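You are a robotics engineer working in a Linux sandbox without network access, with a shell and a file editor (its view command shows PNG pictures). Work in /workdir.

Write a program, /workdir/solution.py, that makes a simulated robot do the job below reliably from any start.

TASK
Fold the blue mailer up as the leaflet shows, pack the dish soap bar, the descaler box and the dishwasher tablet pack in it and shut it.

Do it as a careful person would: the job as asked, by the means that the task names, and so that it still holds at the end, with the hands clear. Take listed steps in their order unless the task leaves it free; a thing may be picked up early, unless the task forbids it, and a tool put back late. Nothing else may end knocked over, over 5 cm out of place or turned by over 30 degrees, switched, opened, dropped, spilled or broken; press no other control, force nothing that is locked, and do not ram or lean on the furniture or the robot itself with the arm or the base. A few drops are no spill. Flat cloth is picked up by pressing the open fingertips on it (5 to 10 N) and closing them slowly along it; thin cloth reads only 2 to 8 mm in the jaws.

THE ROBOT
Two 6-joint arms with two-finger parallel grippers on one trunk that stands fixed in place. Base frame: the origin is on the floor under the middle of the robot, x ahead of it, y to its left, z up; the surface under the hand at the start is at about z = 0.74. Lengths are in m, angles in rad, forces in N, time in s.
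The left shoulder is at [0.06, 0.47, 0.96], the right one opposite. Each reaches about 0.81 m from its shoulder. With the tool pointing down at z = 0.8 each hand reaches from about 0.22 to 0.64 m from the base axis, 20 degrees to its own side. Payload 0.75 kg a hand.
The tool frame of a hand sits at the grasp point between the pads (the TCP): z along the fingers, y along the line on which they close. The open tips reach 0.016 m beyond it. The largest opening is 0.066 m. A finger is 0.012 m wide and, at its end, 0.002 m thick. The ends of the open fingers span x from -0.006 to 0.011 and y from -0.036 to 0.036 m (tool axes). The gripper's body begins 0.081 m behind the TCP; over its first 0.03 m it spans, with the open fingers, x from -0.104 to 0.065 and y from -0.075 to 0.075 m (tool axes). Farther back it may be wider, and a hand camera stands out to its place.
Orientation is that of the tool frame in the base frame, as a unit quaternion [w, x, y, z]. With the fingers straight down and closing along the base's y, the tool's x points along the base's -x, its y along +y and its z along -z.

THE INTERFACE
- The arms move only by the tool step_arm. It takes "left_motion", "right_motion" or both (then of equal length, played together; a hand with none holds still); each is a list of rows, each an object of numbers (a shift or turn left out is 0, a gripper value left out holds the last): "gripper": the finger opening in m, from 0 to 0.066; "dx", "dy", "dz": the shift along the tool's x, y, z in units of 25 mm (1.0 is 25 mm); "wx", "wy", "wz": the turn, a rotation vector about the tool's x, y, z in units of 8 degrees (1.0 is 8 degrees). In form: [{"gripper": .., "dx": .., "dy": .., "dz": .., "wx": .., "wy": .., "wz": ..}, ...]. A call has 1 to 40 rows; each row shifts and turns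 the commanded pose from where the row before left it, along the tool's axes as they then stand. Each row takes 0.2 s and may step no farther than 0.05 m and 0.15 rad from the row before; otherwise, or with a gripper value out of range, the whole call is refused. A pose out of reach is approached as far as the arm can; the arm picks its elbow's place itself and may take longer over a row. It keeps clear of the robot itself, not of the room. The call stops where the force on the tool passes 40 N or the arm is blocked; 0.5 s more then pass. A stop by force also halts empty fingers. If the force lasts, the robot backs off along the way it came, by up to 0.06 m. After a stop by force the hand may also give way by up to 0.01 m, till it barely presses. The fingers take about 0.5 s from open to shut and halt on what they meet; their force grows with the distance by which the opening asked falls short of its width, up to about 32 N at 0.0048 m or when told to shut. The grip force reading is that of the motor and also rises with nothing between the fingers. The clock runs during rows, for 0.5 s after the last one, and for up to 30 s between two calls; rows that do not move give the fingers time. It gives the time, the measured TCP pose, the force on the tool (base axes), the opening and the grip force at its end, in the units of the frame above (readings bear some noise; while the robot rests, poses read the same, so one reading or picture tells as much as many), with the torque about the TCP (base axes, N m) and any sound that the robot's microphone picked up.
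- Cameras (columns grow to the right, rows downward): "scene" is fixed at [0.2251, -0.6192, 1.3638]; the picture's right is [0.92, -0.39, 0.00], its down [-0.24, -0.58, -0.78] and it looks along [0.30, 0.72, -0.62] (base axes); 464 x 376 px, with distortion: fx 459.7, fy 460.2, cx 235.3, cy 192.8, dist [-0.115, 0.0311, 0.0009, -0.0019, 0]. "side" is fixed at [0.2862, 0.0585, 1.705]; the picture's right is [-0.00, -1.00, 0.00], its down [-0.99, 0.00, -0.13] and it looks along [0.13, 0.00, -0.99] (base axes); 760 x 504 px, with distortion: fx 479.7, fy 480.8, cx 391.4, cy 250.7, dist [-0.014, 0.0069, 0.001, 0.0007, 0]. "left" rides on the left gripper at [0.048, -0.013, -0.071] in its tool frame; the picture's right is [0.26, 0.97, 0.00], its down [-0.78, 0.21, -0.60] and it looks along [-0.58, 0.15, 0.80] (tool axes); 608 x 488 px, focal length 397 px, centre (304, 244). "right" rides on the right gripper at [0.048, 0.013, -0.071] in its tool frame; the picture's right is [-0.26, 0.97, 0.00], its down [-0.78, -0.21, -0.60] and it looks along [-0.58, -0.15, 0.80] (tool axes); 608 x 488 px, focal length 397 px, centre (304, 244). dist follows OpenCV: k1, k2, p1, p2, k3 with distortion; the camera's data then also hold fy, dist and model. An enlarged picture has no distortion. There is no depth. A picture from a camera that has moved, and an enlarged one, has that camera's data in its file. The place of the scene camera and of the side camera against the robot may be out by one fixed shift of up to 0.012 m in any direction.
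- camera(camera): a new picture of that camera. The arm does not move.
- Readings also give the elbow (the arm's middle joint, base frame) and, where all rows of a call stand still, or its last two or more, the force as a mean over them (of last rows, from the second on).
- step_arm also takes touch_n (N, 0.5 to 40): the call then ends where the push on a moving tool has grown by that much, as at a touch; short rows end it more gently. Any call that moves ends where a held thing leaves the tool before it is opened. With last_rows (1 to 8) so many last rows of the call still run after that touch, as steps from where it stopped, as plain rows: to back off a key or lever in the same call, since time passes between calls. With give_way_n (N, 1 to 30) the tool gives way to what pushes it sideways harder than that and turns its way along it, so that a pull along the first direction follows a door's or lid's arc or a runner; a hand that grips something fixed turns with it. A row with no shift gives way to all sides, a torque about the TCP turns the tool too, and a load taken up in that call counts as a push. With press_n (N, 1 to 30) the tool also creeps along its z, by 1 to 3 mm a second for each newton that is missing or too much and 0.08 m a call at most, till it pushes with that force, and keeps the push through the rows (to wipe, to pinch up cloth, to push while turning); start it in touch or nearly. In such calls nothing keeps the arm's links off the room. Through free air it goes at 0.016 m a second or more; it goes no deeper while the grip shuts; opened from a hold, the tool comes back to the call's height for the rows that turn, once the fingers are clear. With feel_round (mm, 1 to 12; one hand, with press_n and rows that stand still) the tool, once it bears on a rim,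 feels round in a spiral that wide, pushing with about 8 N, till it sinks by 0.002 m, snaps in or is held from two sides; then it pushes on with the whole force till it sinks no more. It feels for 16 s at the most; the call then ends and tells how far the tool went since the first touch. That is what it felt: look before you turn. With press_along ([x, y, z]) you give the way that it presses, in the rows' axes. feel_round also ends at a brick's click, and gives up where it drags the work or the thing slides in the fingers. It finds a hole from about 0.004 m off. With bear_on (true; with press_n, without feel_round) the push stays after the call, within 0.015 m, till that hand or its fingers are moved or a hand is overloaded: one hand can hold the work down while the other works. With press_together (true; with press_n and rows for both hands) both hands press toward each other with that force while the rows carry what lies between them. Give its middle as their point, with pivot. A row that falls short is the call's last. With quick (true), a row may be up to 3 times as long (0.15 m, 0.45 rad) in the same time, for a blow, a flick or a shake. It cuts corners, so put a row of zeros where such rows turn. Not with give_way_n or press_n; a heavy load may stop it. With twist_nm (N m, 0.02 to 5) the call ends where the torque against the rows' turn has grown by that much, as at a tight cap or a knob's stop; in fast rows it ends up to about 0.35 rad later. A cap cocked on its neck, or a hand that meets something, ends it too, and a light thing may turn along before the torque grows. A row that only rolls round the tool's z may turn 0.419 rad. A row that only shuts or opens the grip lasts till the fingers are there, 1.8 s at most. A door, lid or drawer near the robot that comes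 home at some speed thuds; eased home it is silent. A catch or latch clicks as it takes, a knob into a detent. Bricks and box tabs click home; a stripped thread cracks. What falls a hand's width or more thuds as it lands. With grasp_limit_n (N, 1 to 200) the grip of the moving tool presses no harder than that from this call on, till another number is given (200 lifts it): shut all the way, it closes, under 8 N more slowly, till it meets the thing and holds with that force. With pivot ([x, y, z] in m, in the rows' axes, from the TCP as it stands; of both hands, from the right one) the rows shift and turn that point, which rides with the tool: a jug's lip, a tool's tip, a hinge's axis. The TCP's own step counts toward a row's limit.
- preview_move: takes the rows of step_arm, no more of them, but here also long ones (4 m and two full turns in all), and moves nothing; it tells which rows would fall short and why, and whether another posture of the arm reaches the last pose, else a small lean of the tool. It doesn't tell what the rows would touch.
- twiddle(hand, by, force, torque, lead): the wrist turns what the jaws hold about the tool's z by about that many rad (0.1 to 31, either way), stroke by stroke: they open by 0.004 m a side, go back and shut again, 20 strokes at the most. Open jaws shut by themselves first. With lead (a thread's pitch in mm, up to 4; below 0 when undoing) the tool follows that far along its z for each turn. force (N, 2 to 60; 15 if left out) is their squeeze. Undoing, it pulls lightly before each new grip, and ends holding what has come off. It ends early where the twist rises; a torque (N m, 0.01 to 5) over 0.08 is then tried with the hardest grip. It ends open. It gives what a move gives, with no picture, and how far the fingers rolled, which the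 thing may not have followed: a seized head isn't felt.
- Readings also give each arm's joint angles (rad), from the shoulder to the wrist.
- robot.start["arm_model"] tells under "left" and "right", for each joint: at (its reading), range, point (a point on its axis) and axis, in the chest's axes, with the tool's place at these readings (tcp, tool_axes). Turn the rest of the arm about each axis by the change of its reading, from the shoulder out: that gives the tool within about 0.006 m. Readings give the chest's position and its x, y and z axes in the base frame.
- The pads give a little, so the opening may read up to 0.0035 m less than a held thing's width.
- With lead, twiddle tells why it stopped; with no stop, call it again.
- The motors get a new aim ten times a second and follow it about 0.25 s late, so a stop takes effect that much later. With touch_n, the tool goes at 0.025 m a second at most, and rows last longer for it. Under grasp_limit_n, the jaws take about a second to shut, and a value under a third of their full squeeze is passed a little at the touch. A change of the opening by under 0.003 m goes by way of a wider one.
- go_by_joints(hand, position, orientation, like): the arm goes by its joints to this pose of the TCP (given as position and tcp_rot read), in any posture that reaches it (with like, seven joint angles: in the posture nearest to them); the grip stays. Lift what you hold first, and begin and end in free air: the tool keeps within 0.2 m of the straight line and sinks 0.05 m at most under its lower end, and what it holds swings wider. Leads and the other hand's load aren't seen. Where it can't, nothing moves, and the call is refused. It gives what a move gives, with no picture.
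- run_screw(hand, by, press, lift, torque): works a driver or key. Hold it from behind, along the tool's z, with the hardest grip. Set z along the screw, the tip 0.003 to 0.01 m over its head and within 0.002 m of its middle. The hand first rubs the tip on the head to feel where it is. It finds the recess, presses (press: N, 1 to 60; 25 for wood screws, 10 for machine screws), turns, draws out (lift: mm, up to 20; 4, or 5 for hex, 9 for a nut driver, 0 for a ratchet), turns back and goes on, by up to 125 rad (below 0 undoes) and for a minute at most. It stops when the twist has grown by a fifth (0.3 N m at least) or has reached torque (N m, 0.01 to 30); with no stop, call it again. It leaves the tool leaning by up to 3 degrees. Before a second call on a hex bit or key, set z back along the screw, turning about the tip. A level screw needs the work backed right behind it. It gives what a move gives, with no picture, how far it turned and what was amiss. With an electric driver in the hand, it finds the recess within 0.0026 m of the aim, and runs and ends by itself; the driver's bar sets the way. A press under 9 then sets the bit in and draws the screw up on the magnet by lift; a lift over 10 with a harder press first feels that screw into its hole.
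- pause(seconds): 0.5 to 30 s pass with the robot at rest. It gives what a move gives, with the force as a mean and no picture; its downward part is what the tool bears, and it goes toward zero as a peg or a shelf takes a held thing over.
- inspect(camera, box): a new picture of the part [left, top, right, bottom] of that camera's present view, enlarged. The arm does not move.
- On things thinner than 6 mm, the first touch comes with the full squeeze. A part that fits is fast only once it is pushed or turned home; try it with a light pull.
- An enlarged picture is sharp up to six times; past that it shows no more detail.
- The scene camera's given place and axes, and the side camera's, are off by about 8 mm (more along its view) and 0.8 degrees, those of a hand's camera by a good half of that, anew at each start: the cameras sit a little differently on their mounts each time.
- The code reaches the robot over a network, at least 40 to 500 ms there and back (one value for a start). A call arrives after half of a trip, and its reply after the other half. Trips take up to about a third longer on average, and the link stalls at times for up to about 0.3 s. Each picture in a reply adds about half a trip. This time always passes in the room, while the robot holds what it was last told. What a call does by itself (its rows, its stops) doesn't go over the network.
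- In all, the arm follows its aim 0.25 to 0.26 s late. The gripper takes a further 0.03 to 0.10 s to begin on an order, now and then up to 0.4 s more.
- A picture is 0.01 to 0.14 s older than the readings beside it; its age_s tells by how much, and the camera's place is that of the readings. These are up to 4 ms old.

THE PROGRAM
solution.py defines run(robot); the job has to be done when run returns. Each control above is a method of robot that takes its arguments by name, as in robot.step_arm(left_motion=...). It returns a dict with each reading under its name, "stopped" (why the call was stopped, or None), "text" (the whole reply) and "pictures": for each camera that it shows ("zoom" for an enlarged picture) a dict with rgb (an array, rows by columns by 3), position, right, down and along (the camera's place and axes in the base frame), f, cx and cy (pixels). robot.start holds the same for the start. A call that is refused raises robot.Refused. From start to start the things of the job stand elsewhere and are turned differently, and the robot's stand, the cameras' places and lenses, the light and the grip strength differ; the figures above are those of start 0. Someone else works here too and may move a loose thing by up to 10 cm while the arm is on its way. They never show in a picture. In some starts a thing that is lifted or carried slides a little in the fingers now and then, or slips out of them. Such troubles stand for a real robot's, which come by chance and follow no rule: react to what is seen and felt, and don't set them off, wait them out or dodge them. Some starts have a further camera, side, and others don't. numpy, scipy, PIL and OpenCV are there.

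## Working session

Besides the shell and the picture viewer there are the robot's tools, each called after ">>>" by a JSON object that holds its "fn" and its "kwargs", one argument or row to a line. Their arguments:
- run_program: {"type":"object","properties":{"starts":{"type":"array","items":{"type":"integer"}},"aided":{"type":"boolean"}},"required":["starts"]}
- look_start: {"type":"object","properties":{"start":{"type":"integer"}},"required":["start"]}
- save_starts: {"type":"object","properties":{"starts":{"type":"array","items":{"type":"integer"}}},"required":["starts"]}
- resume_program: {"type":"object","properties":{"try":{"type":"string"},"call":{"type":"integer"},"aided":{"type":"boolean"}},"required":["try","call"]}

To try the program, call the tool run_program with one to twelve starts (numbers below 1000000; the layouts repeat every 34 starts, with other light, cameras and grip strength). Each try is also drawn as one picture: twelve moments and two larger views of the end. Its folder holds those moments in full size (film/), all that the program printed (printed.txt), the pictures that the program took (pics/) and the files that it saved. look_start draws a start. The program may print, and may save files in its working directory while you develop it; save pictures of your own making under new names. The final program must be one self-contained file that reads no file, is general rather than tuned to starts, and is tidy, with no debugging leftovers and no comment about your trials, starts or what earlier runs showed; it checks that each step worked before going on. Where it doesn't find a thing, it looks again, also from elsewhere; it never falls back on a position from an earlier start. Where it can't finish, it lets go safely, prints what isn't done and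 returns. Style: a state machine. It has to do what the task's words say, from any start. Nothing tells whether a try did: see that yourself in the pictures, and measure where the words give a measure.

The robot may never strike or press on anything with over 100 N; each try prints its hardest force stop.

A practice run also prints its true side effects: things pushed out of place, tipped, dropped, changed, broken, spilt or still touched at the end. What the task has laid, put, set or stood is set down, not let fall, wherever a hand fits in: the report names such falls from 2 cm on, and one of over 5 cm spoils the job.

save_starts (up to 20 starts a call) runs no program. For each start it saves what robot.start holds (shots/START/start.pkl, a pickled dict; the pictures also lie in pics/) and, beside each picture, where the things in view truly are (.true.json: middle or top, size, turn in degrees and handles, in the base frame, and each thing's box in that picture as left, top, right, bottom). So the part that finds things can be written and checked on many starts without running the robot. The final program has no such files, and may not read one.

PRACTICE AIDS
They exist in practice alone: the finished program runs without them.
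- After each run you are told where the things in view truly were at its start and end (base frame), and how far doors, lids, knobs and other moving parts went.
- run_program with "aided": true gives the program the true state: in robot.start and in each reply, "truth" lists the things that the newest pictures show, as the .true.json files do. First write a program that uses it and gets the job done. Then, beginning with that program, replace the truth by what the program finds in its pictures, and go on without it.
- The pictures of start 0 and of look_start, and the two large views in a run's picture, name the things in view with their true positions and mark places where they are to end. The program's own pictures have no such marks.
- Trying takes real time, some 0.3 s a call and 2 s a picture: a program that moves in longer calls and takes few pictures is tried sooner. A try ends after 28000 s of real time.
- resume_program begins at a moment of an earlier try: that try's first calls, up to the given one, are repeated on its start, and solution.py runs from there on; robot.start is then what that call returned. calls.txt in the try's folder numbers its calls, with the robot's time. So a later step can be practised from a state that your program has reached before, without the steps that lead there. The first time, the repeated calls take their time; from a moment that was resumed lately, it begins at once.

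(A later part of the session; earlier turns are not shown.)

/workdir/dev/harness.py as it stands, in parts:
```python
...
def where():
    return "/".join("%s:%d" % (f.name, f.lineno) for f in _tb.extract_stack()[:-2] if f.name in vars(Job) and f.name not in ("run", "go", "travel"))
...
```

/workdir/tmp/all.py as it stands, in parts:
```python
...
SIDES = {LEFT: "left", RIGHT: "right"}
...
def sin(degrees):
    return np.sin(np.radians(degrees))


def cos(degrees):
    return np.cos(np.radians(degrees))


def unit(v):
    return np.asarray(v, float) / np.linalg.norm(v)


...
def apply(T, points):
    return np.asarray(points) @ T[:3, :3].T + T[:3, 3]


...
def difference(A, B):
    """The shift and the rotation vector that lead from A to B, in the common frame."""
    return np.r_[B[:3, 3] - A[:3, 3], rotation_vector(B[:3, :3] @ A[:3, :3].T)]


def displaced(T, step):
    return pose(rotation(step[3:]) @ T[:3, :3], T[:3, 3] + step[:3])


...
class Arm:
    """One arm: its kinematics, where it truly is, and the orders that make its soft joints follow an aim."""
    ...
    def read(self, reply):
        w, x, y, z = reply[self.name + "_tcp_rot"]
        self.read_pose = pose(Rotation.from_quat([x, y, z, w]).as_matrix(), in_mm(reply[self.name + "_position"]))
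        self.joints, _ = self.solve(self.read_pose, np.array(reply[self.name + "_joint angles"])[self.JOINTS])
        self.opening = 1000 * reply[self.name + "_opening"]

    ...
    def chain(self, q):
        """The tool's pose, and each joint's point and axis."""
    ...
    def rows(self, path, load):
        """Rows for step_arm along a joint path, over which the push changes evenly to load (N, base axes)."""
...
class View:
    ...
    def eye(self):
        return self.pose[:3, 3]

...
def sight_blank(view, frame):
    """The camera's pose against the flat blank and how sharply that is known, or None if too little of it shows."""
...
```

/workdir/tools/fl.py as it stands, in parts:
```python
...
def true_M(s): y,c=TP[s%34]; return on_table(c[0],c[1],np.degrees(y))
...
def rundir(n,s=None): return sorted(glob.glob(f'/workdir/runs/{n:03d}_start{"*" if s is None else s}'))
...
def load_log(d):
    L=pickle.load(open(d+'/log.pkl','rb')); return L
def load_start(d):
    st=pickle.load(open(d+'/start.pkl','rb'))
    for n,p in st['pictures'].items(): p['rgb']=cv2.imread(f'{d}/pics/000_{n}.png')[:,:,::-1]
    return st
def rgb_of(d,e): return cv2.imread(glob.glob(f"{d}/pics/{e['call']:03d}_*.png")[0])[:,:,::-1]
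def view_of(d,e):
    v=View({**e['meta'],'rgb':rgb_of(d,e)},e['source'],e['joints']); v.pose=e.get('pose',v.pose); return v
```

```bash
cd /workdir; cat dev/e25.py dev/e26.py dev/e32.py
```

```text
exec_=0
def front1(b):
    sw1(b,-1,side(-1,-72,135,60,33),66); hold3(b,1,hC(1,6,5,28),19,52); rehome(b); pry(b,-1,-72,79.9,41,name="right front ear"); wedge(b,-1,-1,50,79.9,121,80,3)
def back1(b):
    go1(b,-1,[side(-1,-90,160,40,33),side(-1,72,140,30,33)]); rehome(b); pry(b,-1,72,79.9,41,name="right back ear"); wedge(b,-1,1,50,79.9,121,62,3)
def behind(a,r=155,u=52,e=None):
    e=np.interp(a,[15,50,100,150],[35,18,18,28]) if e is None else e; d=np.interp(a,[20,90,150],[14,9,5])
    return side(-1,45.5+r*cd(a)+d*sd(a),u,1.4+r*sd(a)-d*cd(a),e,0)
def back2(b):
    hold3(b,1,hC(1,0,138,38),20); rehome(b)
    sw1(b,-1,behind(25,u=165),0); go1(b,-1,[behind(15,u=160),behind(15)])
    go1(b,-1,[behind(a) for a in (25,35,45,55,65,75,85,95,105,115,125,130)],step=0.03); look(b,"a130",g=0); rehome(b)
def press(b,s,at,name,end=157):
    n=lambda a,f:[0,0,-f]
    go1(b,-1,at(138),load=n(138,4)); go1(b,-1,[at(a) for a in np.linspace(141,end,6)],load=n(end,19)); b.take(b.robot.pause(seconds=1)); look(b,"press",g=0); print(angle(b,name))
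    if not DRY and (angle(b,name) or 0)<end-3: go1(b,-1,at(end+2),load=n(end,23)); look(b,"press",g=0); print(angle(b,name))
    b.take(b.robot.pause(seconds=2)); print(angle(b,name))
def back3(b):
    at=lambda a:behind(a,53,35,np.interp(a,[134,155],[42,66]))
    go1(b,-1,[behind(130+4*s,155-102*s,52-17*s,24+18*s) for s in np.linspace(0,1,9)[1:]]); look(b,"slid",g=0); press(b,1,at,"back wall")
    go1(b,-1,[at(145)],load=[0,0,0]); go1(b,-1,[at(a) for a in (135,120,110,100,90)]+[behind(80,56,40,42),behind(55,66,45,42),behind(55,66,160,42)],step=0.02); look(b,"off",g=0)
    b.ang={"back":90,"lid":3}; b.avoid=["lid","tuck","left wing","right wing"]
def front2(b):
    k=-1;h="right"; rehome(b)
    def at(a,up=0,r=54): d=2+4*sd(a); t=np.interp(a,[50,150],[2,24]); return tool([-(45.5+r*cd(a)+d*sd(a)),22,1.4+r*sd(a)-d*cd(a)+up],[sd(t),0,-cd(t)],[1,0,0])
    go1(b,-1,side(-1,-40,170,120,42,0)); sw1(b,k,at(25,90),0); go1(b,k,at(25))
    go1(b,k,[at(a) for a in np.arange(35,136,10)],load=[2,0,0]); look(b,"135",k,g=0); press(b,-1,at,"front wall",153)
    go1(b,k,at(143),load=[0,0,0]); go1(b,k,[at(a) for a in np.arange(135,65,-10)]+[at(65,70)],step=0.03); look(b,"off",k,g=0)
    unload(b,1); up(b,1,70)
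def jaw(k,u,z,e,g,inner,x=0,lean=13):
    x=x-6; T=side(k,x,u,z,e,-g if inner else g,flip=-1); p=np.array([x,k*u,z])/1000; R=rotv(T[:3,1]*np.radians(lean)); return pose(R,p-R@p)@T
def tipped(k,a):
    R=rotv([np.radians(k*a),0,0]); p=np.array([0,-k*(0.217 if k<0 else 0.0847),0]); return pose(R,p-R@p)
def hp(k,r=None,u=None): return front_pinch(k,87,r=r or (32 if k>0 else 45),u=u or (42 if k>0 else 33),t=42)
def carry_box(b,k):
    h=HAND[k]; W=pose(np.eye(3),[0.365,0.02,0.74]); D=inv(W)@b.W
    if np.linalg.norm(D[:2,3])<0.015 and abs(D[1,0])<0.06: return
    grip=inv(b.W)@b.arm[h].aim; lift=pose(np.eye(3),[0,0,0.004])
    b.move({h:lift@b.W@grip},load={h:[0,0,0]}); b.move({h:lift@W@grip},step=0.008); b.W=W; go1(b,k,grip,load=[0,0,-12]); rehome(b)
def pinch(b,k):
    h=HAND[k]; rehome(b); sw1(b,k,hp(k,105,95),50); go1(b,k,[hp(k,85,70),hp(k)]); b.settle(h,n=1); go1(b,k,[hp(k)]*2,g=0); go1(b,k,hp(k),load=[0,0,-12]); look(b,"pinched",g=0); rehome(b); carry_box(b,k)
def slant(k,tip,e,lean,flip,roll=0):
    d=cd(lean)*np.array([0,-k*cd(e),-sd(e)])+[sd(lean),0,0]; R=frame(d,[-flip,0,0])@rotv([0,0,np.radians(k*roll)]); return tool(tip,d,R[:,0])
def earpt(k,s,a,f,rw,rho=30,off=4):
    w=np.array([s*cd(a),0,sd(a)]); n=np.array([-s*sd(a),0,cd(a)]); y=np.array([0,k,0.])
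    return np.array([s*45.55,k*79.9,1.4])+rw*w+rho*(cd(f)*y+sd(f)*n)-off*(-sd(f)*y+cd(f)*n)
def sweep(b,k,s,a,e,az,roll,f0=-45,end=142):
    at=lambda f:aimed(k,earpt(k,s,a,f,np.interp(f,[0,90],[11,28]) if s>0 else 24,32),np.interp(f,[0,90],[38,e]),np.interp(f,[-30,70],az),1,roll)
    if s<0: up(b,k,40); sw1(b,k,off(-10,k*90,100)@at(f0),0)
    go1(b,k,[off(s*26,k*55,30)@at(f0),off(s*26,k*20)@at(f0),off(s*24)@at(f0),at(f0)]); look(b,"ear start",k,g=0)
    go1(b,k,[at(f) for f in np.linspace(f0+10,end,14)]); b.take(b.robot.pause(seconds=1)); look(b,"ear peak",k,g=0)
    go1(b,k,[at(f) for f in np.linspace(end-15,60,7)]+[off(0,k*60,30)@at(60)]); look(b,"ear off",k,g=0)
    if not DRY and (angle(b,HAND[k]+(" back ear" if s>0 else " front ear")) or 70)<50: raise RuntimeError("ear")
def ears(b,k): sweep(b,k,-1,87,35,(8,10),0); sweep(b,k,1,85,31,(-12,10),20)
def fork(b,k):
    h,o=HAND[k],HAND[-k]; A=12 if k<0 else 20; rehome(b); grip=inv(b.W)@b.arm[o].aim
    def under(a,tilt,out=0,dz=0): u,z=arc(a,np.interp(a,[15,55],[98,114])); p=apply(tipped(k,tilt),[0,k*(u+out)/1000,(z+dz)/1000])*1000; return jaw(k,k*p[1],p[2],33,66,0)
    up(b,k,50,30); sw1(b,k,under(0,A,75,25),66); go1(b,-k,[tipped(k,a)@grip for a in np.linspace(0,A,5)[1:]],load=[0,0,-1]); look(b,"tilted",g=0)
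    go1(b,k,[under(0,A,58,-32),under(0,A,0,-32)]); look(b,"fork",k); S=np.linspace(0,1,9)[1:]
    b.mv(step=0.1,load={o:[0,0,-12]},**{o:[tipped(k,A*(1-s))@grip for s in S],h:[under(-16+71*s,A*(1-s)) for s in S]}); look(b,"down",k)
def roll1(b,k):
    x=0
    go1(b,k,[jaw(k,*arc(a),33,66,0,x) for a in np.linspace(60,88,5)]); look(b,"88",k)
    go1(b,k,[jaw(k,*over(a),33,66,0,x) for a in np.linspace(10,70,5)]); look(b,"o70",k)
    go1(b,k,[jaw(k,*over(a),33,66,0,x) for a in np.linspace(55,10,4)]+[jaw(k,*arc(a),33,66,0,x) for a in (80,70,60)]+[jaw(k,190,110,33,66,0,x),jaw(k,200,130,33,66,0,x)],step=0.03); look(b,"off",k); rehome(b)
def roll2(b,k):
    flap2(b,k); flap3(b,k); go1(b,k,[jaw(k,75,20,90,10,1)]*2,g=45,load=[0,0,0]); go1(b,k,[jaw(k,78,100,90,10,1,-10),jaw(k,150,130,80,10,1,-25)]); look(b,"latched")
    go1(b,-k,[hp(-k)]*2,g=50,load=[0,0,0]); go1(b,-k,[hp(-k,85,70),hp(-k,120,130)]); look(b,"let go",g=0)
def pinchL(b):
    look(b,"begin"); b.ang={"back":88,"lid":3,"front":87}; b.avoid=["lid","tuck","left wing","right wing"]; go1(b,-1,pose(np.eye(3),[0,-0.15,0])@inv(b.W)@b.arm["right"].aim); pinch(b,1)
def earsR(b): ears(b,-1)
def forkR(b): fork(b,-1)
def roll1R(b):
    roll1(b,-1); at=lambda x,u:aimed(-1,[x,-u,160],25,0,-1,15,33)
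    go1(b,-1,[at(0,140),at(105,135),at(105,52)],step=0.03); go1(b,-1,at(24,52),step=0.01); look(b,"nudge"); go1(b,-1,[at(75,52),at(75,140),jaw(-1,200,130,33,66,0)],step=0.03); look(b,"nudged")
def roll2R(b): roll2(b,-1)
def pinchR(b):
    b.ang.update({"right outer":90,"right top":90,"right inner":90}); b.avoid+=["right top"]; pinch(b,-1)
def earsL(b): ears(b,1)
def forkL(b): fork(b,1)
def roll1L(b): roll1(b,1)
def roll2L(b): roll2(b,1); look(b,"end",cam="scene",half=150)
def begin(b): go1(b,1,inv(b.W)@b.arm['left'].aim,load=[0,0,-12]); carry_box(b,1)
STEPS=[front1,back1,back2,back3,front2,pinchL,begin,earsR,forkR,roll1R,roll2R,pinchR,earsL,forkL,roll1L,roll2L]

def onflap(o,t,i,r):
    a=o+t+i; return 83.3+63*cd(o)+6.85*cd(o+t)+r*cd(a)+2*sd(a),1.4+63*sd(o)+6.85*sd(o+t)+r*sd(a)-2*cd(a)
def flap2(b,k,x=0):
    sw1(b,k,jaw(k,175,105,68,66,1,x),66)
    go1(b,k,[jaw(k,*onflap(*c),e,66,1,x) for *c,e in ((36,25,5,46,68),(50,28,8,45,68),(65,32,11,44,68),(80,35,13,44,68),(93,36,13,44,68),(93,50,14,44,69),(92,64,14,44,71))]); look(b,"o78",k,g=-66)
    go1(b,k,[jaw(k,*onflap(*c),e,66,1,x) for *c,e in ((92,78,14,44,74),(91,92,14,46,78),(90,95,18,49,81),(90,95,25,53,84))]); look(b,"o120",k,g=-66)
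def flap3(b,k,x=0):
    h=HAND[k]; P=[inner(a,54) for a in (120,126,132,138,144,150,156,162)]; G=np.linspace(66,30,8); E=np.linspace(84,90,8)
    go1(b,k,[jaw(k,*p,e,g,1,x) for p,g,e in zip(P[1:],G[1:],E[1:])],g=(66,30)); look(b,"g30",k,g=-30)
    for attempt in range(2):
        go1(b,k,[jaw(k,75,12,90,10,1,x)]*2,g=0,load=[0,0,0],grasp_limit_n=200); look(b,"shut",k,g=-10); print(b.arm[h].opening); heard=b.r.get("heard")
        for z,f in ((10,8),(7,13)):
            if heard: break
            go1(b,k,[jaw(k,75,z,90,10,1,x)]*2,g=0,load=[0,0,-f],grasp_limit_n=10); heard=b.r.get("heard"); look(b,"push",k,g=-10)
        if heard or DRY: break
        go1(b,k,[jaw(k,73,12,90,16,1,x)]*2,g=16,load=[0,0,0])
    else: raise RuntimeError("no click")
    b.move({h:b.arm[h].T},load={h:[0,0,-5]},grip={h:0.0},grasp_limit_n=200)
def lidpt(bk,l,s,d=0):
    A=bk+l; return np.array([45.55+62.9*cd(bk)+s*cd(A)-d*sd(A),0,1.4+62.9*sd(bk)+s*sd(A)+d*cd(A)])
def drop(y,z,lean=14,back=0,x=4): return tool([x-back*sd(lean),y,z+5+back*cd(lean)],[sd(lean),0,-cd(lean)],[1,0,0])
def rim(k,z=0,t=42): return tool([-12,k*81,65.8+z+5*sd(t)],lean(k,t),[0,k,0])
def wingpose(k,f,rho=42):
    g=np.clip(cd(f)*1.5,-1,1)*np.clip(f/15,0,1); p=lidpt(84+3*g,1+3*g,50,rho*sd(f)-6*cd(f))+[0,k*(72.3+rho*cd(f)+3*sd(f)),0]
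    return aimed(k,p,20,np.interp(f,[0,120],[-10,16]),-1,10)
def tuckpose(bk,l,t,u=53,r=15,be=15,sgn=1):
    A=bk+l+t; rad=np.array([cd(A),0,sd(A)]); return tool(lidpt(bk,l,87.6)+r*rad+[0,-u,0],np.array([0,cd(be),0])+sd(be)*rad,sgn*rad)
def toppose(bk,l,dz=0,s=68,y=20): return tool(lidpt(bk,l,s,-2.5)+[0,y,dz],lean(1,30),[0,1,0])
def pack(b,k,name,P,width,y,z):
    h=HAND[k]; a=b.arm[h]; t=truth_of(b,name,P); rehome(b); best=None
    qd=best_joints(a,b.W@drop(y,z,back=100))
    for turn in (0,180):
        I=pose(rotv([0,0,np.radians(t["yaw"]+turn)]),[*t["centre"][:2],0.74])
        try: q=best_joints(a,I@drop(0,0,x=0,back=110)); best_joints(a,I@drop(0,0,x=0))
        except RuntimeError as e: print(e); continue
        c=abs(q[5]-qd[5])-2*min(q[4],0.5)+10*(apply(I@drop(0,0,x=0),[-0.104,0,-0.11])[0]<0.2)
        if best is None or c<best[0]: best=c,q,I
    _,q,I=best; b.run({h:[q]},grip={h:0.066}); b.learn(h); b.move({h:I@drop(0,0,x=0,back=25)}); b.settle(h,n=1); b.move({h:I@drop(0,0,x=0)}); b.move({h:a.aim},grip={h:0.0}); print("width",a.opening)
    b.move({h:off(z=120)@a.aim}); b.run({h:[best_joints(a,b.W@off(-15,k*220,20)@drop(y,z,back=100)),qd]}); b.learn(h); go1(b,k,drop(y,z,back=70)); b.settle(h,n=1); look(b,"over",k,g=0); go1(b,k,drop(y,z+3),step=0.01); look(b,"down",k,g=0)
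    go1(b,k,[drop(y,z+3)]*2,g=width+7); go1(b,k,drop(y,z,back=100)); sw1(b,k,off(0,k*190,60)@drop(y,z,back=60),66); look(b,"packed",k,g=0); print(truth_of(b,name,b.W[:3,3]))
def pack1(b):
    b.ang.update({"back":84,"lid":1,"front":86,"left outer":90,"left top":83,"left inner":97}); b.avoid+=["left top","front"]
    up(b,1,50,30); up(b,-1,60,60); pack(b,1,"descaler box",[0.518,0.183,0.748],40,24,2.8)
def pack2(b): pack(b,-1,"dishwasher tablet pack",[0.258,-0.302,0.748],42,-23,2.8)
def pack3(b): pack(b,1,"dish soap bar",[0.287,0.337,0.748],46,0,19.8)
def holdrim(b,k):
    h=HAND[k]; sw1(b,k,off(-15,k*70,40)@rim(k),66); go1(b,k,rim(k,10)); b.settle(h,n=1); go1(b,k,rim(k),step=0.004); go1(b,k,rim(k),load=[0,0,-16])
def wing(b,k):
    rehome(b); holdrim(b,-k); at=lambda f:wingpose(k,f)
    sw1(b,k,off(20,k*60)@at(-20),0); go1(b,k,at(-20)); look(b,"w0",k,g=0); go1(b,k,[at(f) for f in np.linspace(-5,90,8)]); look(b,"w90",k,g=0)
    go1(b,k,[at(f) for f in np.linspace(102,168,7)]); b.take(b.robot.pause(seconds=2)); look(b,"w168",k,g=0); print(angle(b,HAND[k]+" lid wing"))
    go1(b,k,[at(f) for f in np.linspace(155,70,7)]+[off(0,k*80)@at(70)]); look(b,"w off",k,g=0); print(angle(b,HAND[k]+" lid wing"))
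def wingL(b): wing(b,1); b.ang["left wing"]=90; unload(b,-1); go1(b,-1,[rim(-1,15),off(-15,-90,40)@rim(-1)])
def wingR(b): wing(b,-1); b.ang["right wing"]=90
def tuck(b):
    rehome(b); b.avoid=["front","right top","right wing","left wing"]
    sw1(b,-1,tuckpose(84,1,0,150),50); go1(b,-1,tuckpose(84,1,0)); b.settle("right",n=1); go1(b,-1,[tuckpose(84,1,0)]*2,g=0); look(b,"tuck held",g=0)
    go1(b,-1,[tuckpose(84,1,t) for t in np.linspace(10,105,11)]); look(b,"t105",g=0)
    for c in ((82,25,105),(82,45,105),(82,65,102),(83,75,96)): go1(b,-1,tuckpose(*c),step=0.008); look(b,str(c),g=0,half=120); look(b,str(c),g=0,half=120,cam="scene")
STEPS=[pack1,pack2,pack3,wingL,wingR,tuck]
def on(name,**a): return off(z=1.4)@panel_poses({k.replace("_"," "):v for k,v in a.items()})[name]
def corner(k,t=0,out=0,back=89,lid=0,lam=76,sg=1):
    d=np.array([-cd(lam),-k*sd(lam),0]); return on("tuck",back=back,lid=lid,tuck=t)@tool(np.array([196+28,k*36,0])-out*d,d,sg*np.array([sd(lam),-k*cd(lam),0]))
def wingpose(k,f,rho=38):
    g=np.clip(f/15,0,1); p=np.array([46.6-rho*sd(f)+(6-9*g)*cd(f),k*(72.3+rho*cd(f)+(3-4*g)*sd(f)),114])
    return aimed(k,p,15,np.interp(f,[0,120],[-10,16]),-1,10)
def holdlid(b,k):
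    h=HAND[k]; rehome(b); sw1(b,k,corner(k,out=100,back=87),66); go1(b,k,corner(k,back=87)); go1(b,k,[corner(k,back=87)]*2,g=0); go1(b,k,corner(k),load=[0,0,-7]); look(b,"lid held",g=0); print(b.arm[h].opening); rehome(b)
def letlid(b,k,t=0): go1(b,k,[corner(k,t)]*2,g=24 if t else 50,load=[0,0,0]); go1(b,k,corner(k,t,out=100))
def wing(b,k):
    at=lambda f:wingpose(k,f)
    sw1(b,k,off(20,k*60)@at(-20),0); go1(b,k,at(-20)); go1(b,k,[at(f) for f in np.linspace(-5,45,4)]); look(b,"w45",k,g=0); go1(b,k,[at(f) for f in np.linspace(60,105,4)]); look(b,"w105",k,g=0)
    go1(b,k,[at(f) for f in np.linspace(117,170,5)]); b.take(b.robot.pause(seconds=3)); look(b,"w170",k,g=0); print(angle(b,HAND[k]+" lid wing"))
    go1(b,k,[at(f) for f in np.linspace(155,70,7)]+[off(0,k*80)@at(70)]); look(b,"w off",k,g=0); print(angle(b,HAND[k]+" lid wing"))
def wingL(b): b.avoid=["lid","left wing","right wing","left top","right top"]; b.ang.update(back=89,lid=0); holdlid(b,-1); wing(b,1); b.ang["left wing"]=90; letlid(b,-1); go1(b,-1,off(0,-100,0)@corner(-1,out=100))
def wingR(b): holdlid(b,1); wing(b,-1); b.ang["right wing"]=90

def fingers(B,g,pitch=0,up=0,y=0,ln=16):
    """open hand from above; B is where the rear fingertip is (x,z)"""
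    c=np.array([cd(pitch),0,sd(pitch)]); d=rotv([0,-np.radians(pitch),0])@lean(-1,ln)
    return tool(np.array([B[0],y,B[1]])-g/2*c-(up+5*sd(ln))*d,d,[0,-1,0])
def onlid(l,s,back=90): return (apply(on("lid",back=back,lid=l),[(108.4+s)/1000,0,-0.0014])*1000)[::2]
def rim(k,z=0,t=58): return tool([-13,k*(80-5*cd(t)),66+z+5*sd(t)],lean(k,t),[0,k,0])
def tuck(b):
    go1(b,-1,off(-20,-120,30)@wingpose(-1,70))
    go1(b,1,[corner(1,t) for t in np.linspace(8,82,10)]); look(b,"t82",g=0); b.ang.update(tuck=82,lid=2); b.avoid=["left top","right top","front","lid","left wing","right wing"]; rehome(b)
    sw1(b,-1,fingers((58,172),66,y=-120,ln=30),66); go1(b,-1,[fingers((58,172),66,y=-8),fingers((58,159),66,y=-8)]); look(b,"R on",g=0,half=120)
    go1(b,1,[corner(1,82)]*2,g=16,load=[0,0,0]); go1(b,1,corner(1,82,out=110)); look(b,"L off",g=0,half=120); rehome(b)
def push(b):
    sw1(b,1,off(0,60,25)@rim(1),40); go1(b,1,rim(1,8)); b.settle("left",n=1); go1(b,1,rim(1),step=0.004); go1(b,1,rim(1),load=[0,0,-14]); look(b,"rim",g=0,half=120)
    b.avoid=["left top","right top","front"]
    go1(b,-1,[fingers((58,146),66,y=-8),fingers((55,137),58,y=-8)],g=(66,58),step=0.005,load=[0,0,-3]); look(b,"p1",g=0,half=120)
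    go1(b,-1,astride(14,108,42,12,84),g=(58,43),step=0.004); look(b,"p2",g=0,half=120)
def astride(al,t,r,pitch,back=85,g=43):
    F=apply(on("tuck",back=back,lid=al+90-back,tuck=t),np.array([196+r,0,-1.4])/1000)[::2]*1000; return fingers(F+g*np.array([cd(pitch),sd(pitch)]),g,pitch,y=-8)
def lead(b):
    for c in ((30,107,41,22),(45,107,39,28),(57,107,36,31),(69,104,32,33)): go1(b,-1,astride(*c),step=0.005); look(b,str(c),g=0,half=120); 
def shut(b):
    B=onlid(75,56,85); go1(b,-1,fingers(B,47,10,y=-8),g=47); look(b,'unpitched',g=0,half=120); go1(b,-1,fingers(B,66,0,y=-8),g=(47,66),step=0.003); look(b,"open",g=0,half=120)
    go1(b,-1,[fingers(onlid(l,58,bk),66,y=-8) for l,bk in ((79,86),(83,87),(87,88),(89,89),(90,90))],load=[0,0,-12]); b.take(b.robot.pause(seconds=3)); look(b,"pressed",g=0,half=120); print(angle(b,"lid"),angle(b,"back wall"))
    go1(b,-1,fingers(onlid(90,58),66,y=-8,up=2),load=[0,0,0]); go1(b,-1,[fingers(onlid(90,58),66,y=-8,up=25),fingers(onlid(90,58),66,y=-120,up=70)],step=0.005); look(b,"free",g=0,half=120)
    unload(b,1); go1(b,1,[rim(1,10),off(0,80,50)@rim(1)]); b.take(b.robot.pause(seconds=10)); look(b,"free",g=0,half=120,cam="scene"); print(angle(b,"lid"))
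STEPS=[tuck,push,lead,shut]
```

```bash
cd /workdir; cat > tmp/a1.py <<'EOF'
exec(open('/workdir/tools/fl.py').read())
out={}
for d in rundir(64):
    s=int(d.split('start')[-1]); st=load_start(d); L=load_log(d)
    M=true_M(s); rows=[]
    for e in L:
        v=view_of(d,e); t=time.time(); r=sight_blank(v,M)
        rows.append((e['source'],e['joints'],v.pose,r,e['call']))
    arms={k:Arm(st,k) for k in SIDES}
    out[s]=(rows,M)
    print(s,len(L),''.join((r[0][0] if r[3] else '.') for r in rows))
pickle.dump(out,open('tmp/sight.pkl','wb'))
EOF
time python3 tmp/a1.py
```

```text
Traceback (most recent call last):
  File "/workdir/tmp/a1.py", line 7, in <module>
    v=view_of(d,e); t=time.time(); r=sight_blank(v,M)
  File "<string>", line 36, in view_of
  File "<string>", line 34, in rgb_of
IndexError: list index out of range

real	0m2.168s
user	0m1.288s
sys	0m0.499s
```

```bash
cd /workdir; ls runs/064_start0 runs/064_start0/pics | head -80; head -30 runs/064_start0/calls.txt | cut -c1-150; python3 -c "
import pickle
for e in pickle.load(open('runs/064_start0/log.pkl','rb')): print(e['call'],e['source'],end='; ')"
```

```text
runs/064_start0:
calls.txt
film
film.png
log.pkl
marks.pkl
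pics
printed.txt
solution.py
start.pkl

runs/064_start0/pics:
000_left.json
000_left.png
000_right.json
000_right.png
000_scene.json
000_scene.png
000_side.json
000_side.png
003_left.json
003_left.png
005_right.json
005_right.png
008_left.json
008_left.png
009_right.json
009_right.png
011_left.json
011_left.png
012_right.json
012_right.png
015_left.json
015_left.png
016_right.json
016_right.png
018_left.json
018_left.png
019_right.json
019_right.png
022_scene.json
022_scene.png
023_side.json
023_side.png
024_zoom.json
024_zoom.png
025_zoom.json
025_zoom.png
027_left.json
027_left.png
030_left.json
030_left.png
032_left.json
032_left.png
034_left.json
034_left.png
037_left.json
037_left.png
039_left.json
039_left.png
042_left.json
042_left.png
044_left.json
044_left.png
048_right.json
048_right.png
050_right.json
050_right.png
053_right.json
053_right.png
055_right.json
055_right.png
057_right.json
057_right.png
060_right.json
060_right.png
062_right.json
062_right.png
065_right.json
065_right.png
1 2.7 s step_arm
2 3.5 s go_by_joints
3 3.6 s camera
4 4.4 s go_by_joints
5 4.5 s camera
6 6.2 s step_arm
7 6.3 s camera
8 6.4 s camera
9 7.9 s step_arm
10 8.0 s camera
11 8.1 s camera
12 11.5 s step_arm
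13 11.5 s camera
14 11.7 s camera
15 15.0 s step_arm
16 15.1 s camera
17 15.2 s camera
18 16.7 s step_arm
19 16.8 s camera
20 16.9 s camera
21 17.4 s inspect
22 17.6 s inspect
23 21.3 s step_arm
24 21.4 s camera
25 22.8 s step_arm
26 22.9 s camera
27 25.0 s step_arm
28 25.0 s camera
29 27.3 s step_arm
30 27.4 s camera
3 left; 5 right; 7 left; 8 right; 10 left; 11 right; 13 left; 14 right; 16 left; 17 right; 19 scene; 20 side; 21 scene; 22 side; 24 left; 26 left; 28 left; 30 left; 32 left; 34 left; 36 left; 38 left; 41 right; 43 right; 45 right; 47 right; 49 right; 51 right; 53 right; 55 right; 57 right; 59 right; 61 right; 63 right; 65 right; 67 right; 69 right; 
```

```bash
cd /workdir; python3 - <<'EOF'
s=open('tools/fl.py').read()
s=s.replace("""    L=pickle.load(open(d+'/log.pkl','rb')); return L""","""    L=pickle.load(open(d+'/log.pkl','rb')); V=[e for e in L if e['kind']=='view']
    F=sorted((f for f in glob.glob(d+'/pics/*.png') if not os.path.basename(f).startswith('000')),key=lambda f:int(os.path.basename(f).split('_')[0]))
    for e,f in zip(V[::-1],F[::-1]): e['file']=f
    return L""")
s=s.replace("""cv2.imread(glob.glob(f"{d}/pics/{e['call']:03d}_*.png")[0])""","cv2.imread(e['file'])")
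open('tools/fl.py','w').write(s)
EOF
time python3 tmp/a1.py
```

```text
0 37 lrlr.r.r.rssssllllllllrrrrrrrrrrrrrrr
10 35 lrlr......sssslllllllrrrrrr.rrrrrrr
12 36 lrlr...r.rsssslllll.llrrrrrrrrrrrrrr
15 37 lrlr.r.r.rss.sllllllllrrrrrrrrrrrrrrr
17 22 lrlr.r.r.rssssllllllll
21 37 lrlrlr...rssssllllllllrrrrrrrrrrrrrrr
23 36 lrlr.r.r.rssssllllllllrrrrrrrrrrrrrr
28 33 lr.r.r.r.rssssllllrrrrrr.rrrrrrrr
3 31 lrlr.r.r.rssssllrrrrrrrrrrrrrrr
33 37 lrlrlr..l..sssllllllllrrrrrrrrrrrrrrr
5 33 lrlr.r...r.s.sllllrrrrrrrrrrrrrrr
6 37 lrlr.r.r.r.sssllllllllrrrrrrrrrrrrrrr
real	1m21.552s
user	1m16.042s
sys	0m3.107s
```

```bash
cd /workdir; cat > tmp/a2.py <<'EOF'
exec(open('/workdir/tools/fl.py').read())
np.set_printoptions(precision=2)
D=pickle.load(open('tmp/sight.pkl','rb'))
def torque(a,q):
    T,points,axes=a.chain(q); levers=[np.cross(axes,p-points)/1000 for p in (points[2],points[4],apply(T,[-50,0,-120]))]; i=np.arange(6)
    return 0.6*levers[0][:,2]*(i<2)+1.12*levers[1][:,2]*(i<3)+levers[2][:,2]
def fit(a,S,M,terms):
    Q=np.array([s[1] for s in S]); qm=Q.mean(0); TQ=np.array([torque(a,q) for q in Q]); dq=np.sign(np.diff(Q,axis=0,prepend=Q[:1]))
    sp=[np.array([.03,.02,.02,.05,.03,.07]),np.r_[[6]*3,[.012]*3]]+[{'gain':np.full(6,.02),'flex':np.array([1e-6,.03,.03,.1,.1,.1]),'back':np.full(6,.01),'sin':np.full(6,.01),'cos':np.full(6,.01),'base':np.r_[[4]*3,[.01]*3],'sgn':np.full(6,.01)}[t] for t in terms]
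    sp=np.array(sp)
    def res(x,raw=False):
        x=x.reshape(-1,6)*sp; cam=displaced(a.camera,x[1]); R=[]
        for n,s in enumerate(S):
            q=s[1]+x[0]; B=np.eye(4)
            for t,v in zip(terms,x[2:]):
                if t=='base': B=displaced(B,v); continue
                q=q+v*{'gain':s[1]-qm,'flex':TQ[n],'back':dq[n],'sin':np.sin(s[1]),'cos':np.cos(s[1]),'sgn':np.tanh(TQ[n]/0.01)}[t]
            e=difference(M@s[3][0],B@a.chain(q)[0]@cam)
            R.append(e if raw else s[3][1]@e)
        return np.array(R)
    f=least_squares(lambda x:np.r_[res(x).ravel(),x],np.zeros(sp.size),loss='soft_l1',f_scale=2.5,max_nfev=20)
    return f.cost,f.x.reshape(-1,6)*sp,res(f.x,True),res(f.x)
if __name__=='__main__':
  for s,(rows,M) in D.items():
    st=load_start(rundir(64,s)[0])
    for k in (-1,):
        a=Arm(st,k); S=[r for r in rows if r[0]==a.name and r[3]]
        o=[]
        for terms in ([],['gain'],['flex'],['back'],['sin','cos'],['base'],['sgn']):
            c,x,raw,w=fit(a,S,M,terms); o.append('%s %.0f'%(''.join(terms),c))
            if not terms: x0=x
        print(s,k,len(S),o,np.degrees(x0[0]),x0[1][:3],np.degrees(x0[1][3:]))
EOF
time python3 tmp/a2.py
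```

```text
0 -1 20 [' 143', 'gain 106', 'flex 128', 'back 131', 'sincos 101', 'base 28', 'sgn 139'] [ 0.26 -1.26  1.5   0.8  -2.69  3.1 ] [-6.41 -0.76  5.15] [ 0.23 -0.07  0.08]
10 -1 15 [' 94', 'gain 81', 'flex 85', 'back 91', 'sincos 80', 'base 36', 'sgn 84'] [ 0.8   0.45 -0.32 -2.9   0.29  0.19] [-3.25 -2.44 11.36] [ 0.56 -0.02  0.02]
12 -1 18 [' 203', 'gain 186', 'flex 197', 'back 188', 'sincos 180', 'base 138', 'sgn 199'] [-1.32  0.63 -0.67  1.76  2.26 -0.04] [ 3.09 -1.9  -0.33] [-0.09  0.35  0.03]
15 -1 20 [' 59', 'gain 53', 'flex 56', 'back 48', 'sincos 53', 'base 49', 'sgn 58'] [-0.76 -0.41  0.55  2.32 -0.45  1.16] [-8.53 -1.68  8.21] [0.1  0.11 0.03]
17 -1 5 [' 16', 'gain 12', 'flex 14', 'back 14', 'sincos 12', 'base 9', 'sgn 13'] [-1.45  0.35 -0.01  2.96  1.16 -0.8 ] [-0.57 -0.06 -4.32] [-0.29  0.41 -0.02]
21 -1 19 [' 273', 'gain 224', 'flex 238', 'back 242', 'sincos 217', 'base 127', 'sgn 261'] [ 0.49 -1.29  1.74  0.56 -3.22 -0.83] [-0.2  -2.23  4.24] [-0.03 -0.09 -0.  ]
23 -1 19 [' 67', 'gain 63', 'flex 63', 'back 59', 'sincos 60', 'base 61', 'sgn 64'] [-0.67 -0.51  0.62  2.68 -0.93 -5.77] [ 1.77 -1.73 -2.8 ] [ 0.    0.1  -0.12]
28 -1 19 [' 49', 'gain 33', 'flex 38', 'back 44', 'sincos 32', 'base 25', 'sgn 40'] [-1.93 -0.26  0.31  4.84  0.16 -3.55] [-4.49  1.08 -2.08] [-0.41  0.2  -0.12]
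3 -1 20 [' 262', 'gain 249', 'flex 256', 'back 250', 'sincos 245', 'base 203', 'sgn 260'] [ 1.2  -0.64  0.71 -2.28 -1.43  0.34] [-1.65 -3.21  3.31] [-0.04  0.29  0.04]
33 -1 18 [' 133', 'gain 87', 'flex 104', 'back 128', 'sincos 83', 'base 15', 'sgn 119'] [ 0.23  0.74 -0.86 -1.93  1.34  1.78] [-2.73  0.86  3.32] [ 0.38 -0.    0.03]
5 -1 19 [' 57', 'gain 48', 'flex 53', 'back 50', 'sincos 47', 'base 41', 'sgn 56'] [ 0.61  0.15 -0.44 -1.65  0.53 -2.33] [-2.51 -3.82  5.65] [ 0.43  0.26 -0.03]
6 -1 20 [' 118', 'gain 105', 'flex 116', 'back 111', 'sincos 104', 'base 97', 'sgn 117'] [-0.95  0.26 -0.42  2.04  0.99 -0.7 ] [-0.71 -3.49 -1.89] [0.09 0.17 0.01]
real	0m56.988s
user	0m56.647s
sys	0m0.089s
```

```bash
cd /workdir; cat > tmp/a3.py <<'EOF'
exec(open('/workdir/tmp/a2.py').read().split("if __name__")[0])
np.set_printoptions(precision=1)
for s,(rows,M) in D.items():
    st=load_start(rundir(64,s)[0])
    print(s,'chest',st['chest position'],np.round(st['chest axes'][0],4).tolist())
    for k in (1,-1):
        a=Arm(st,k); S=[r for r in rows if r[0]==a.name and r[3]]
        c,x,raw,w=fit(a,S,M,['base']); n=np.linalg.norm(w,axis=1)
        print('  ',k,len(S),'%.0f'%c,'off',np.degrees(x[0]),'cam',x[1][:3],np.degrees(x[1][3:]),'base',x[2][:3],np.degrees(x[2][3:]),'bad',np.round(n[n>4]))
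EOF
time python3 tmp/a3.py
```

```text
0 chest [-0.0001, 0.0001, 0.9597] [1.0, 0.0004, 0.0]
   1 10 13 off [ 0.6  0.5  0.2 -2.6 -0.4  0.5] cam [-5.5  3.6  5.7] [ 0.1  0.2 -0. ] base [ 0.5 -2.2 -2. ] [ 0.2 -0.8 -0.2] bad []
   -1 20 28 off [ 0.4 -0.  -0.2  0.6 -2.3  2.9] cam [-6.  -1.6  3.4] [ 0.3 -0.1  0.1] base [-4.1  0.7 -0.2] [-0.   0.1 -0.6] bad []
10 chest [0.0001, -0.0, 0.96] [1.0, 0.0, 0.0]
   1 9 10 off [-0.1 -0.3  0.3 -0.9  1.6 -0.5] cam [-4.6  5.1  1.6] [ 0.2 -0.2 -0. ] base [ 2.5 -1.1  0.2] [ 0.1  0.  -0.4] bad []
   -1 15 36 off [ 0.5  0.7 -0.1 -2.7  0.4  0. ] cam [-3.1 -2.9  9.5] [ 0.4 -0.   0. ] base [ 0.6  2.5 -2. ] [-0.2 -0.7  0.2] bad [6.]
12 chest [-0.0, 0.0, 0.96] [1.0, 0.0004, 0.0]
   1 9 22 off [ 0.4 -0.1  0.4 -4.1  2.8 -2.7] cam [-2.4 -3.  -3.8] [ 0.1 -0.4  0.1] base [ 4.4 -3.  -1.4] [ 0.2 -0.1 -1. ] bad []
   -1 18 138 off [-1.1  0.4  0.2  1.9  1.9  0.4] cam [ 2.7 -1.1  1.7] [-0.2  0.4  0. ] base [ 4.  -1.6  3.1] [ 0.3 -0.4  0.5] bad [24.]
15 chest [-0.0001, -0.0002, 0.9601] [1.0, 0.0, 0.0]
   1 10 16 off [ 1.4  0.5  0.2 -4.4 -0.6  2.2] cam [-2.8  3.5  5.5] [-0.3 -0.2 -0.1] base [ 0.5 -1.4  0.4] [-0.1 -0.5 -0.3] bad []
   -1 20 49 off [-0.8  0.4  0.2  2.4 -0.5  1.1] cam [-8.6 -1.9  8.5] [0.1 0.1 0. ] base [ 0.3 -0.   2.3] [ 0.2 -0.4 -0. ] bad []
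17 chest [0.0, 0.0001, 0.9601] [1.0, 0.0, 0.0]
   1 10 27 off [-0.4 -0.1 -0.  -0.3  2.8 -6.4] cam [-2.4  2.5  2.7] [0.  0.5 0.1] base [ 3.7 -0.3  0.5] [ 0.   0.2 -0.6] bad []
   -1 5 9 off [-1.3 -0.8  0.6  3.   1.4 -0.4] cam [ 0.6  1.  -2.4] [-0.2  0.1 -0. ] base [ 2.4 -1.6 -1. ] [-0.2  0.5  0.2] bad []
21 chest [0.0003, 0.0001, 0.96] [1.0, 0.0, 0.0]
   1 11 11 off [-0.1  0.3  0.1 -0.7  0.5  0.8] cam [ 7.3 -6.4 -1.5] [-0.4  0.   0. ] base [ 1.3 -1.1 -0.1] [-0.1 -0.4 -0.2] bad []
   -1 19 127 off [ 0.6 -0.1 -0.2  0.6 -2.7 -1.2] cam [-0.6 -3.5  1.2] [-0. -0. -0.] base [-4.7 -0.6 -3.7] [-0.4  0.  -0.7] bad [11. 18.]
23 chest [0.0001, -0.0002, 0.9602] [1.0, 0.0, 0.0]
   1 10 18 off [ 1.2  0.1 -0.1 -3.6  0.2 -0.4] cam [ 8.  -1.4 -6. ] [-0.2  0.3  0. ] base [-0.2 -3.  -1.5] [ 0.  -0.4 -0.2] bad []
   -1 19 61 off [-0.6  0.   0.2  2.6 -0.9 -5.8] cam [ 1.8 -2.  -2.6] [-0.   0.1 -0.1] base [-0.5 -0.   1.6] [ 0.1 -0.1 -0.1] bad [7.]
28 chest [0.0, -0.0001, 0.96] [1.0, 0.0, 0.0]
   1 5 3 off [-0.6  0.3 -0.5  2.   0.5 -1. ] cam [-5.1 -4.3 -0.7] [-0.  -0.2  0.1] base [0.1 1.1 0.3] [-0.1 -0.   0.1] bad []
   -1 19 25 off [-1.8  0.5  0.5  4.9 -0.2 -3.4] cam [-4.8  1.1 -2. ] [-0.5  0.2 -0.1] base [ 2.4 -1.4  1.7] [ 0.3 -0.8  0.2] bad []
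3 chest [-0.0001, 0.0001, 0.96] [1.0, 0.0004, 0.0]
   1 4 8 off [ 1.1  0.1  0.2 -2.2 -2.3  0. ] cam [  9.9  -6.5 -10.3] [0.4 0.4 0. ] base [-2.6 -2.2 -0.9] [ 0.1 -0.1  0.3] bad []
   -1 20 203 off [ 0.9 -0.1 -0.2 -2.5 -1.  -0. ] cam [-0.9 -3.8  2.2] [0.  0.3 0. ] base [-3.4  3.8 -0.7] [-0.1  0.2 -0.4] bad [27. 18.]
33 chest [0.0, -0.0, 0.96] [1.0, 0.0004, 0.0]
   1 12 16 off [ 0.7  0.4 -0.1 -1.3 -1.5  1.5] cam [ 0.1  3.3 -3.6] [ 0.2 -0.7 -0.1] base [-2.1 -1.7 -0.1] [ 0.1 -0.3  0.2] bad []
   -1 18 15 off [-0.2  0.2  0.5 -1.6  1.1  1.7] cam [-2.4  1.4  3.4] [ 0.3 -0.1  0. ] base [ 3.3  1.4 -1. ] [-0.1 -0.5  0.6] bad []
5 chest [-0.0001, -0.0002, 0.9602] [1.0, 0.0, 0.0]
   1 6 8 off [-0.2  0.3 -0.1 -0.5  0.8 -0.7] cam [-8.6 -4.6  1.9] [-0.1  0.2  0.1] base [ 1.4 -1.8 -0.3] [-0.1 -0.1 -0.3] bad []
   -1 19 41 off [ 0.3 -0.1 -0.1 -1.6  0.6 -2.5] cam [-2.1 -4.   4.1] [ 0.4  0.2 -0. ] base [ 0.3  2.2 -3. ] [-0.2 -0.   0.1] bad []
6 chest [0.0001, 0.0001, 0.9599] [1.0, 0.0, 0.0]
   1 10 17 off [ 0.1  0.1  0.3 -0.5 -0.3 -0.1] cam [-5.4 -4.   2.6] [-0.2 -0.3  0.1] base [ 0.9 -1.   1. ] [-0.3 -0.2 -0.2] bad []
   -1 20 97 off [-1.   0.4  0.1  2.2  0.8 -0.7] cam [-0.7 -3.3 -1.5] [0.  0.2 0. ] base [2.3 0.2 1.4] [ 0.1 -0.5  0.3] bad [15.]
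real	0m21.715s
user	0m21.457s
sys	0m0.138s
```

```bash
cd /workdir; cat > tmp/a4.py <<'EOF'
exec(open('/workdir/tmp/a2.py').read().split("if __name__")[0])
np.set_printoptions(precision=2)
names=[];data=[]
for s,(rows,M) in D.items():
    st=load_start(rundir(64,s)[0])
    for k in (1,-1):
        a=Arm(st,k); S=[r for r in rows if r[0]==a.name and r[3]]
        c,x,raw,w=fit(a,S,M,['base']); n=np.linalg.norm(w,axis=1)
        Q=np.array([r[1] for r in S]); dq=np.sign(np.diff(Q,axis=0,prepend=Q[:1])); dq=dq[n<4.5]
        S=[r for r,m in zip(S,n) if m<4.5]; cam=displaced(a.camera,x[1]); A=[];B=[];Sg=[]
        for r,dd in zip(S,dq):
            q=r[1]; T,P,AX=a.chain(q+x[0]); C=T@cam; eye=C[:3,3]; e=difference(C,M@r[3][0]); tq=torque(a,q)
            rot=lambda ax,p:np.r_[np.cross(ax,eye-p),ax]*np.pi/180
            tr=lambda v:np.r_[v,0,0,0]
            col={}
            for j in range(6):
                J=rot(AX[j],P[j]); col['off%d'%j]=J; col['gain%d'%j]=J*(q[j]-a.rest[j]); col['back%d'%j]=J*dd[j]
                if j: col['flex%d'%j]=J*tq[j]/[1,.5,.3,.05,.1,.05][j]
                if j>2: col['sgn%d'%j]=J*np.tanh(tq[j]/.005)
            for i in range(3):
                col['camt%d'%i]=tr(T[:3,i]); col['camr%d'%i]=rot(T[:3,i],eye); col['baset%d'%i]=tr(np.eye(3)[i])
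                if i<2: col['baser%d'%i]=rot(np.eye(3)[i],P[0])
            col['upper']=tr(unit(P[2]-P[1])); col['fore']=tr(unit(P[4]-P[2])); col['lat']=tr(AX[1]); col['twist']=rot(np.cross(Z,AX[1]),P[1])
            dist=-eye[2]/C[2,2]; col['focal']=tr(C[:3,2]*dist/100)
            lin=sum(col['off%d'%j]*np.degrees(x[0][j]) for j in range(6))+sum(col['camt%d'%i]*x[1][i]+col['camr%d'%i]*np.degrees(x[1][3+i]) for i in range(3))
            W=r[3][1]; cov=np.linalg.inv(W.T@W)-np.diag(np.r_[[0.5]*3,[0.002]*3]**2)
            names=list(col); A.append(np.array(list(col.values())).T); B.append(e+lin); Sg.append(cov)
        data.append((s,k,np.vstack(A),np.concatenate(B),Sg))
pickle.dump((names,data),open('tmp/lin.pkl','wb'))
EOF
python3 tmp/a4.py; cat > tmp/a5.py <<'EOF'
import pickle,numpy as np
from scipy.linalg import block_diag
np.set_printoptions(precision=2,suppress=True,linewidth=200)
names,data=pickle.load(open('/workdir/tmp/lin.pkl','rb'))
v=np.ones(len(names)); mu=np.zeros(len(names))
for fl in ((.5,.002,1),(.25,.001,1),(.1,.0005,1),(.1,.0005,.3),(.1,.0005,3)):
  Ws=[np.linalg.inv(block_diag(*[c*fl[2]+np.diag(np.r_[[fl[0]]*3,[fl[1]]*3]**2) for c in d[4]])) for d in data]
  H=[(d[2].T@W@d[2],d[2].T@W@d[3],d[3]@W@d[3],np.linalg.slogdet(W)[1]) for d,W in zip(data,Ws)]
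  v=np.ones(len(names)); mu=np.zeros(len(names))
  for it in range(600):
    X=[];C=[];ll=0
    for h,g,bb,ld in H:
        P=np.linalg.inv(h+np.diag(1/v)); gg=g-h@mu; x=P@gg; X.append(x+mu); C.append(np.diag(P))
        ll+=-.5*(bb-2*g@mu+mu@h@mu-gg@x)+.5*ld+.5*np.linalg.slogdet(P/v)[1]
    X=np.array(X); mu=np.where([n.startswith(('flex','back','sgn','focal')) for n in names],X.mean(0),0); v=((X-mu)**2).mean(0)+np.mean(C,0)+1e-8
  print(fl,'ll %.0f'%ll,' '.join('%s %.2f%s'%(n,s,'(%.2f)'%m if m else '') for n,s,m in zip(names,np.sqrt(v),mu)))
EOF
python3 tmp/a5.py
```

```text
(0.5, 0.002, 1) ll 4253 off0 0.86 gain0 0.01 back0 0.00(-0.00) off1 0.03 gain1 0.01 back1 0.00(0.01) flex1 0.00(-0.04) off2 0.26 gain2 0.01 back2 0.00(0.04) flex2 0.00(0.00) off3 2.42 gain3 0.06 back3 0.00(0.07) flex3 0.01(0.03) sgn3 0.00(-0.05) off4 1.46 gain4 0.01 back4 0.00(0.05) flex4 0.01(0.03) sgn4 0.00(-0.03) off5 2.32 gain5 0.00 back5 0.00(0.05) flex5 0.04(-0.06) sgn5 0.01(0.01) camt0 4.83 camr0 0.24 baset0 5.42 baser0 0.23 camt1 3.46 camr1 0.27 baset1 1.84 baser1 0.27 camt2 4.40 camr2 0.34 baset2 0.08 upper 0.47 fore 0.05 lat 0.09 twist 0.01 focal 0.02(0.30)
(0.25, 0.001, 1) ll 4369 off0 0.84 gain0 0.01 back0 0.01(-0.01) off1 0.22 gain1 0.01 back1 0.00(0.01) flex1 0.00(-0.04) off2 0.27 gain2 0.03 back2 0.00(0.04) flex2 0.00(0.00) off3 2.42 gain3 0.07 back3 0.02(0.06) flex3 0.05(0.02) sgn3 0.00(-0.06) off4 1.46 gain4 0.01 back4 0.00(0.04) flex4 0.00(0.01) sgn4 0.00(-0.03) off5 2.33 gain5 0.01 back5 0.01(0.05) flex5 0.05(-0.07) sgn5 0.01(0.02) camt0 4.84 camr0 0.24 baset0 5.42 baser0 0.17 camt1 3.50 camr1 0.28 baset1 2.04 baser1 0.37 camt2 4.37 camr2 0.33 baset2 0.48 upper 0.78 fore 0.04 lat 0.06 twist 0.06 focal 0.02(0.26)
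(0.1, 0.0005, 1) ll 4004 off0 0.84 gain0 0.01 back0 0.01(-0.01) off1 0.28 gain1 0.01 back1 0.01(0.01) flex1 0.00(-0.05) off2 0.26 gain2 0.05 back2 0.02(0.04) flex2 0.01(-0.01) off3 2.43 gain3 0.09 back3 0.03(0.06) flex3 0.06(0.01) sgn3 0.02(-0.07) off4 1.45 gain4 0.06 back4 0.02(0.04) flex4 0.03(-0.02) sgn4 0.03(-0.03) off5 2.34 gain5 0.02 back5 0.03(0.05) flex5 0.01(-0.10) sgn5 0.02(0.05) camt0 4.85 camr0 0.24 baset0 5.25 baser0 0.16 camt1 3.54 camr1 0.28 baset1 2.09 baser1 0.40 camt2 4.33 camr2 0.32 baset2 0.89 upper 0.90 fore 0.04 lat 0.53 twist 0.09 focal 0.21(0.25)
(0.1, 0.0005, 0.3) ll 3341 off0 0.86 gain0 0.08 back0 0.02(-0.01) off1 0.36 gain1 0.06 back1 0.02(0.02) flex1 0.05(-0.05) off2 0.28 gain2 0.10 back2 0.03(0.05) flex2 0.05(0.01) off3 2.41 gain3 0.14 back3 0.03(0.05) flex3 0.07(0.01) sgn3 0.03(-0.08) off4 1.46 gain4 0.12 back4 0.04(0.05) flex4 0.13(-0.07) sgn4 0.04(-0.03) off5 2.32 gain5 0.03 back5 0.03(0.05) flex5 0.06(-0.01) sgn5 0.04(0.01) camt0 4.89 camr0 0.25 baset0 5.28 baser0 0.19 camt1 3.49 camr1 0.27 baset1 2.03 baser1 0.42 camt2 4.41 camr2 0.32 baset2 1.10 upper 1.12 fore 0.74 lat 0.92 twist 0.11 focal 0.22(0.22)
(0.1, 0.0005, 3) ll 4083 off0 0.84 gain0 0.01 back0 0.01(-0.01) off1 0.21 gain1 0.01 back1 0.01(0.01) flex1 0.01(-0.06) off2 0.29 gain2 0.03 back2 0.01(0.03) flex2 0.01(-0.02) off3 2.43 gain3 0.04 back3 0.03(0.06) flex3 0.04(0.02) sgn3 0.00(-0.07) off4 1.45 gain4 0.04 back4 0.01(0.03) flex4 0.01(0.01) sgn4 0.01(-0.03) off5 2.35 gain5 0.01 back5 0.02(0.04) flex5 0.02(-0.15) sgn5 0.00(0.07) camt0 4.85 camr0 0.24 baset0 5.24 baser0 0.16 camt1 3.54 camr1 0.28 baset1 2.13 baser1 0.38 camt2 4.33 camr2 0.32 baset2 0.68 upper 0.78 fore 0.04 lat 0.11 twist 0.09 focal 0.16(0.24)
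```

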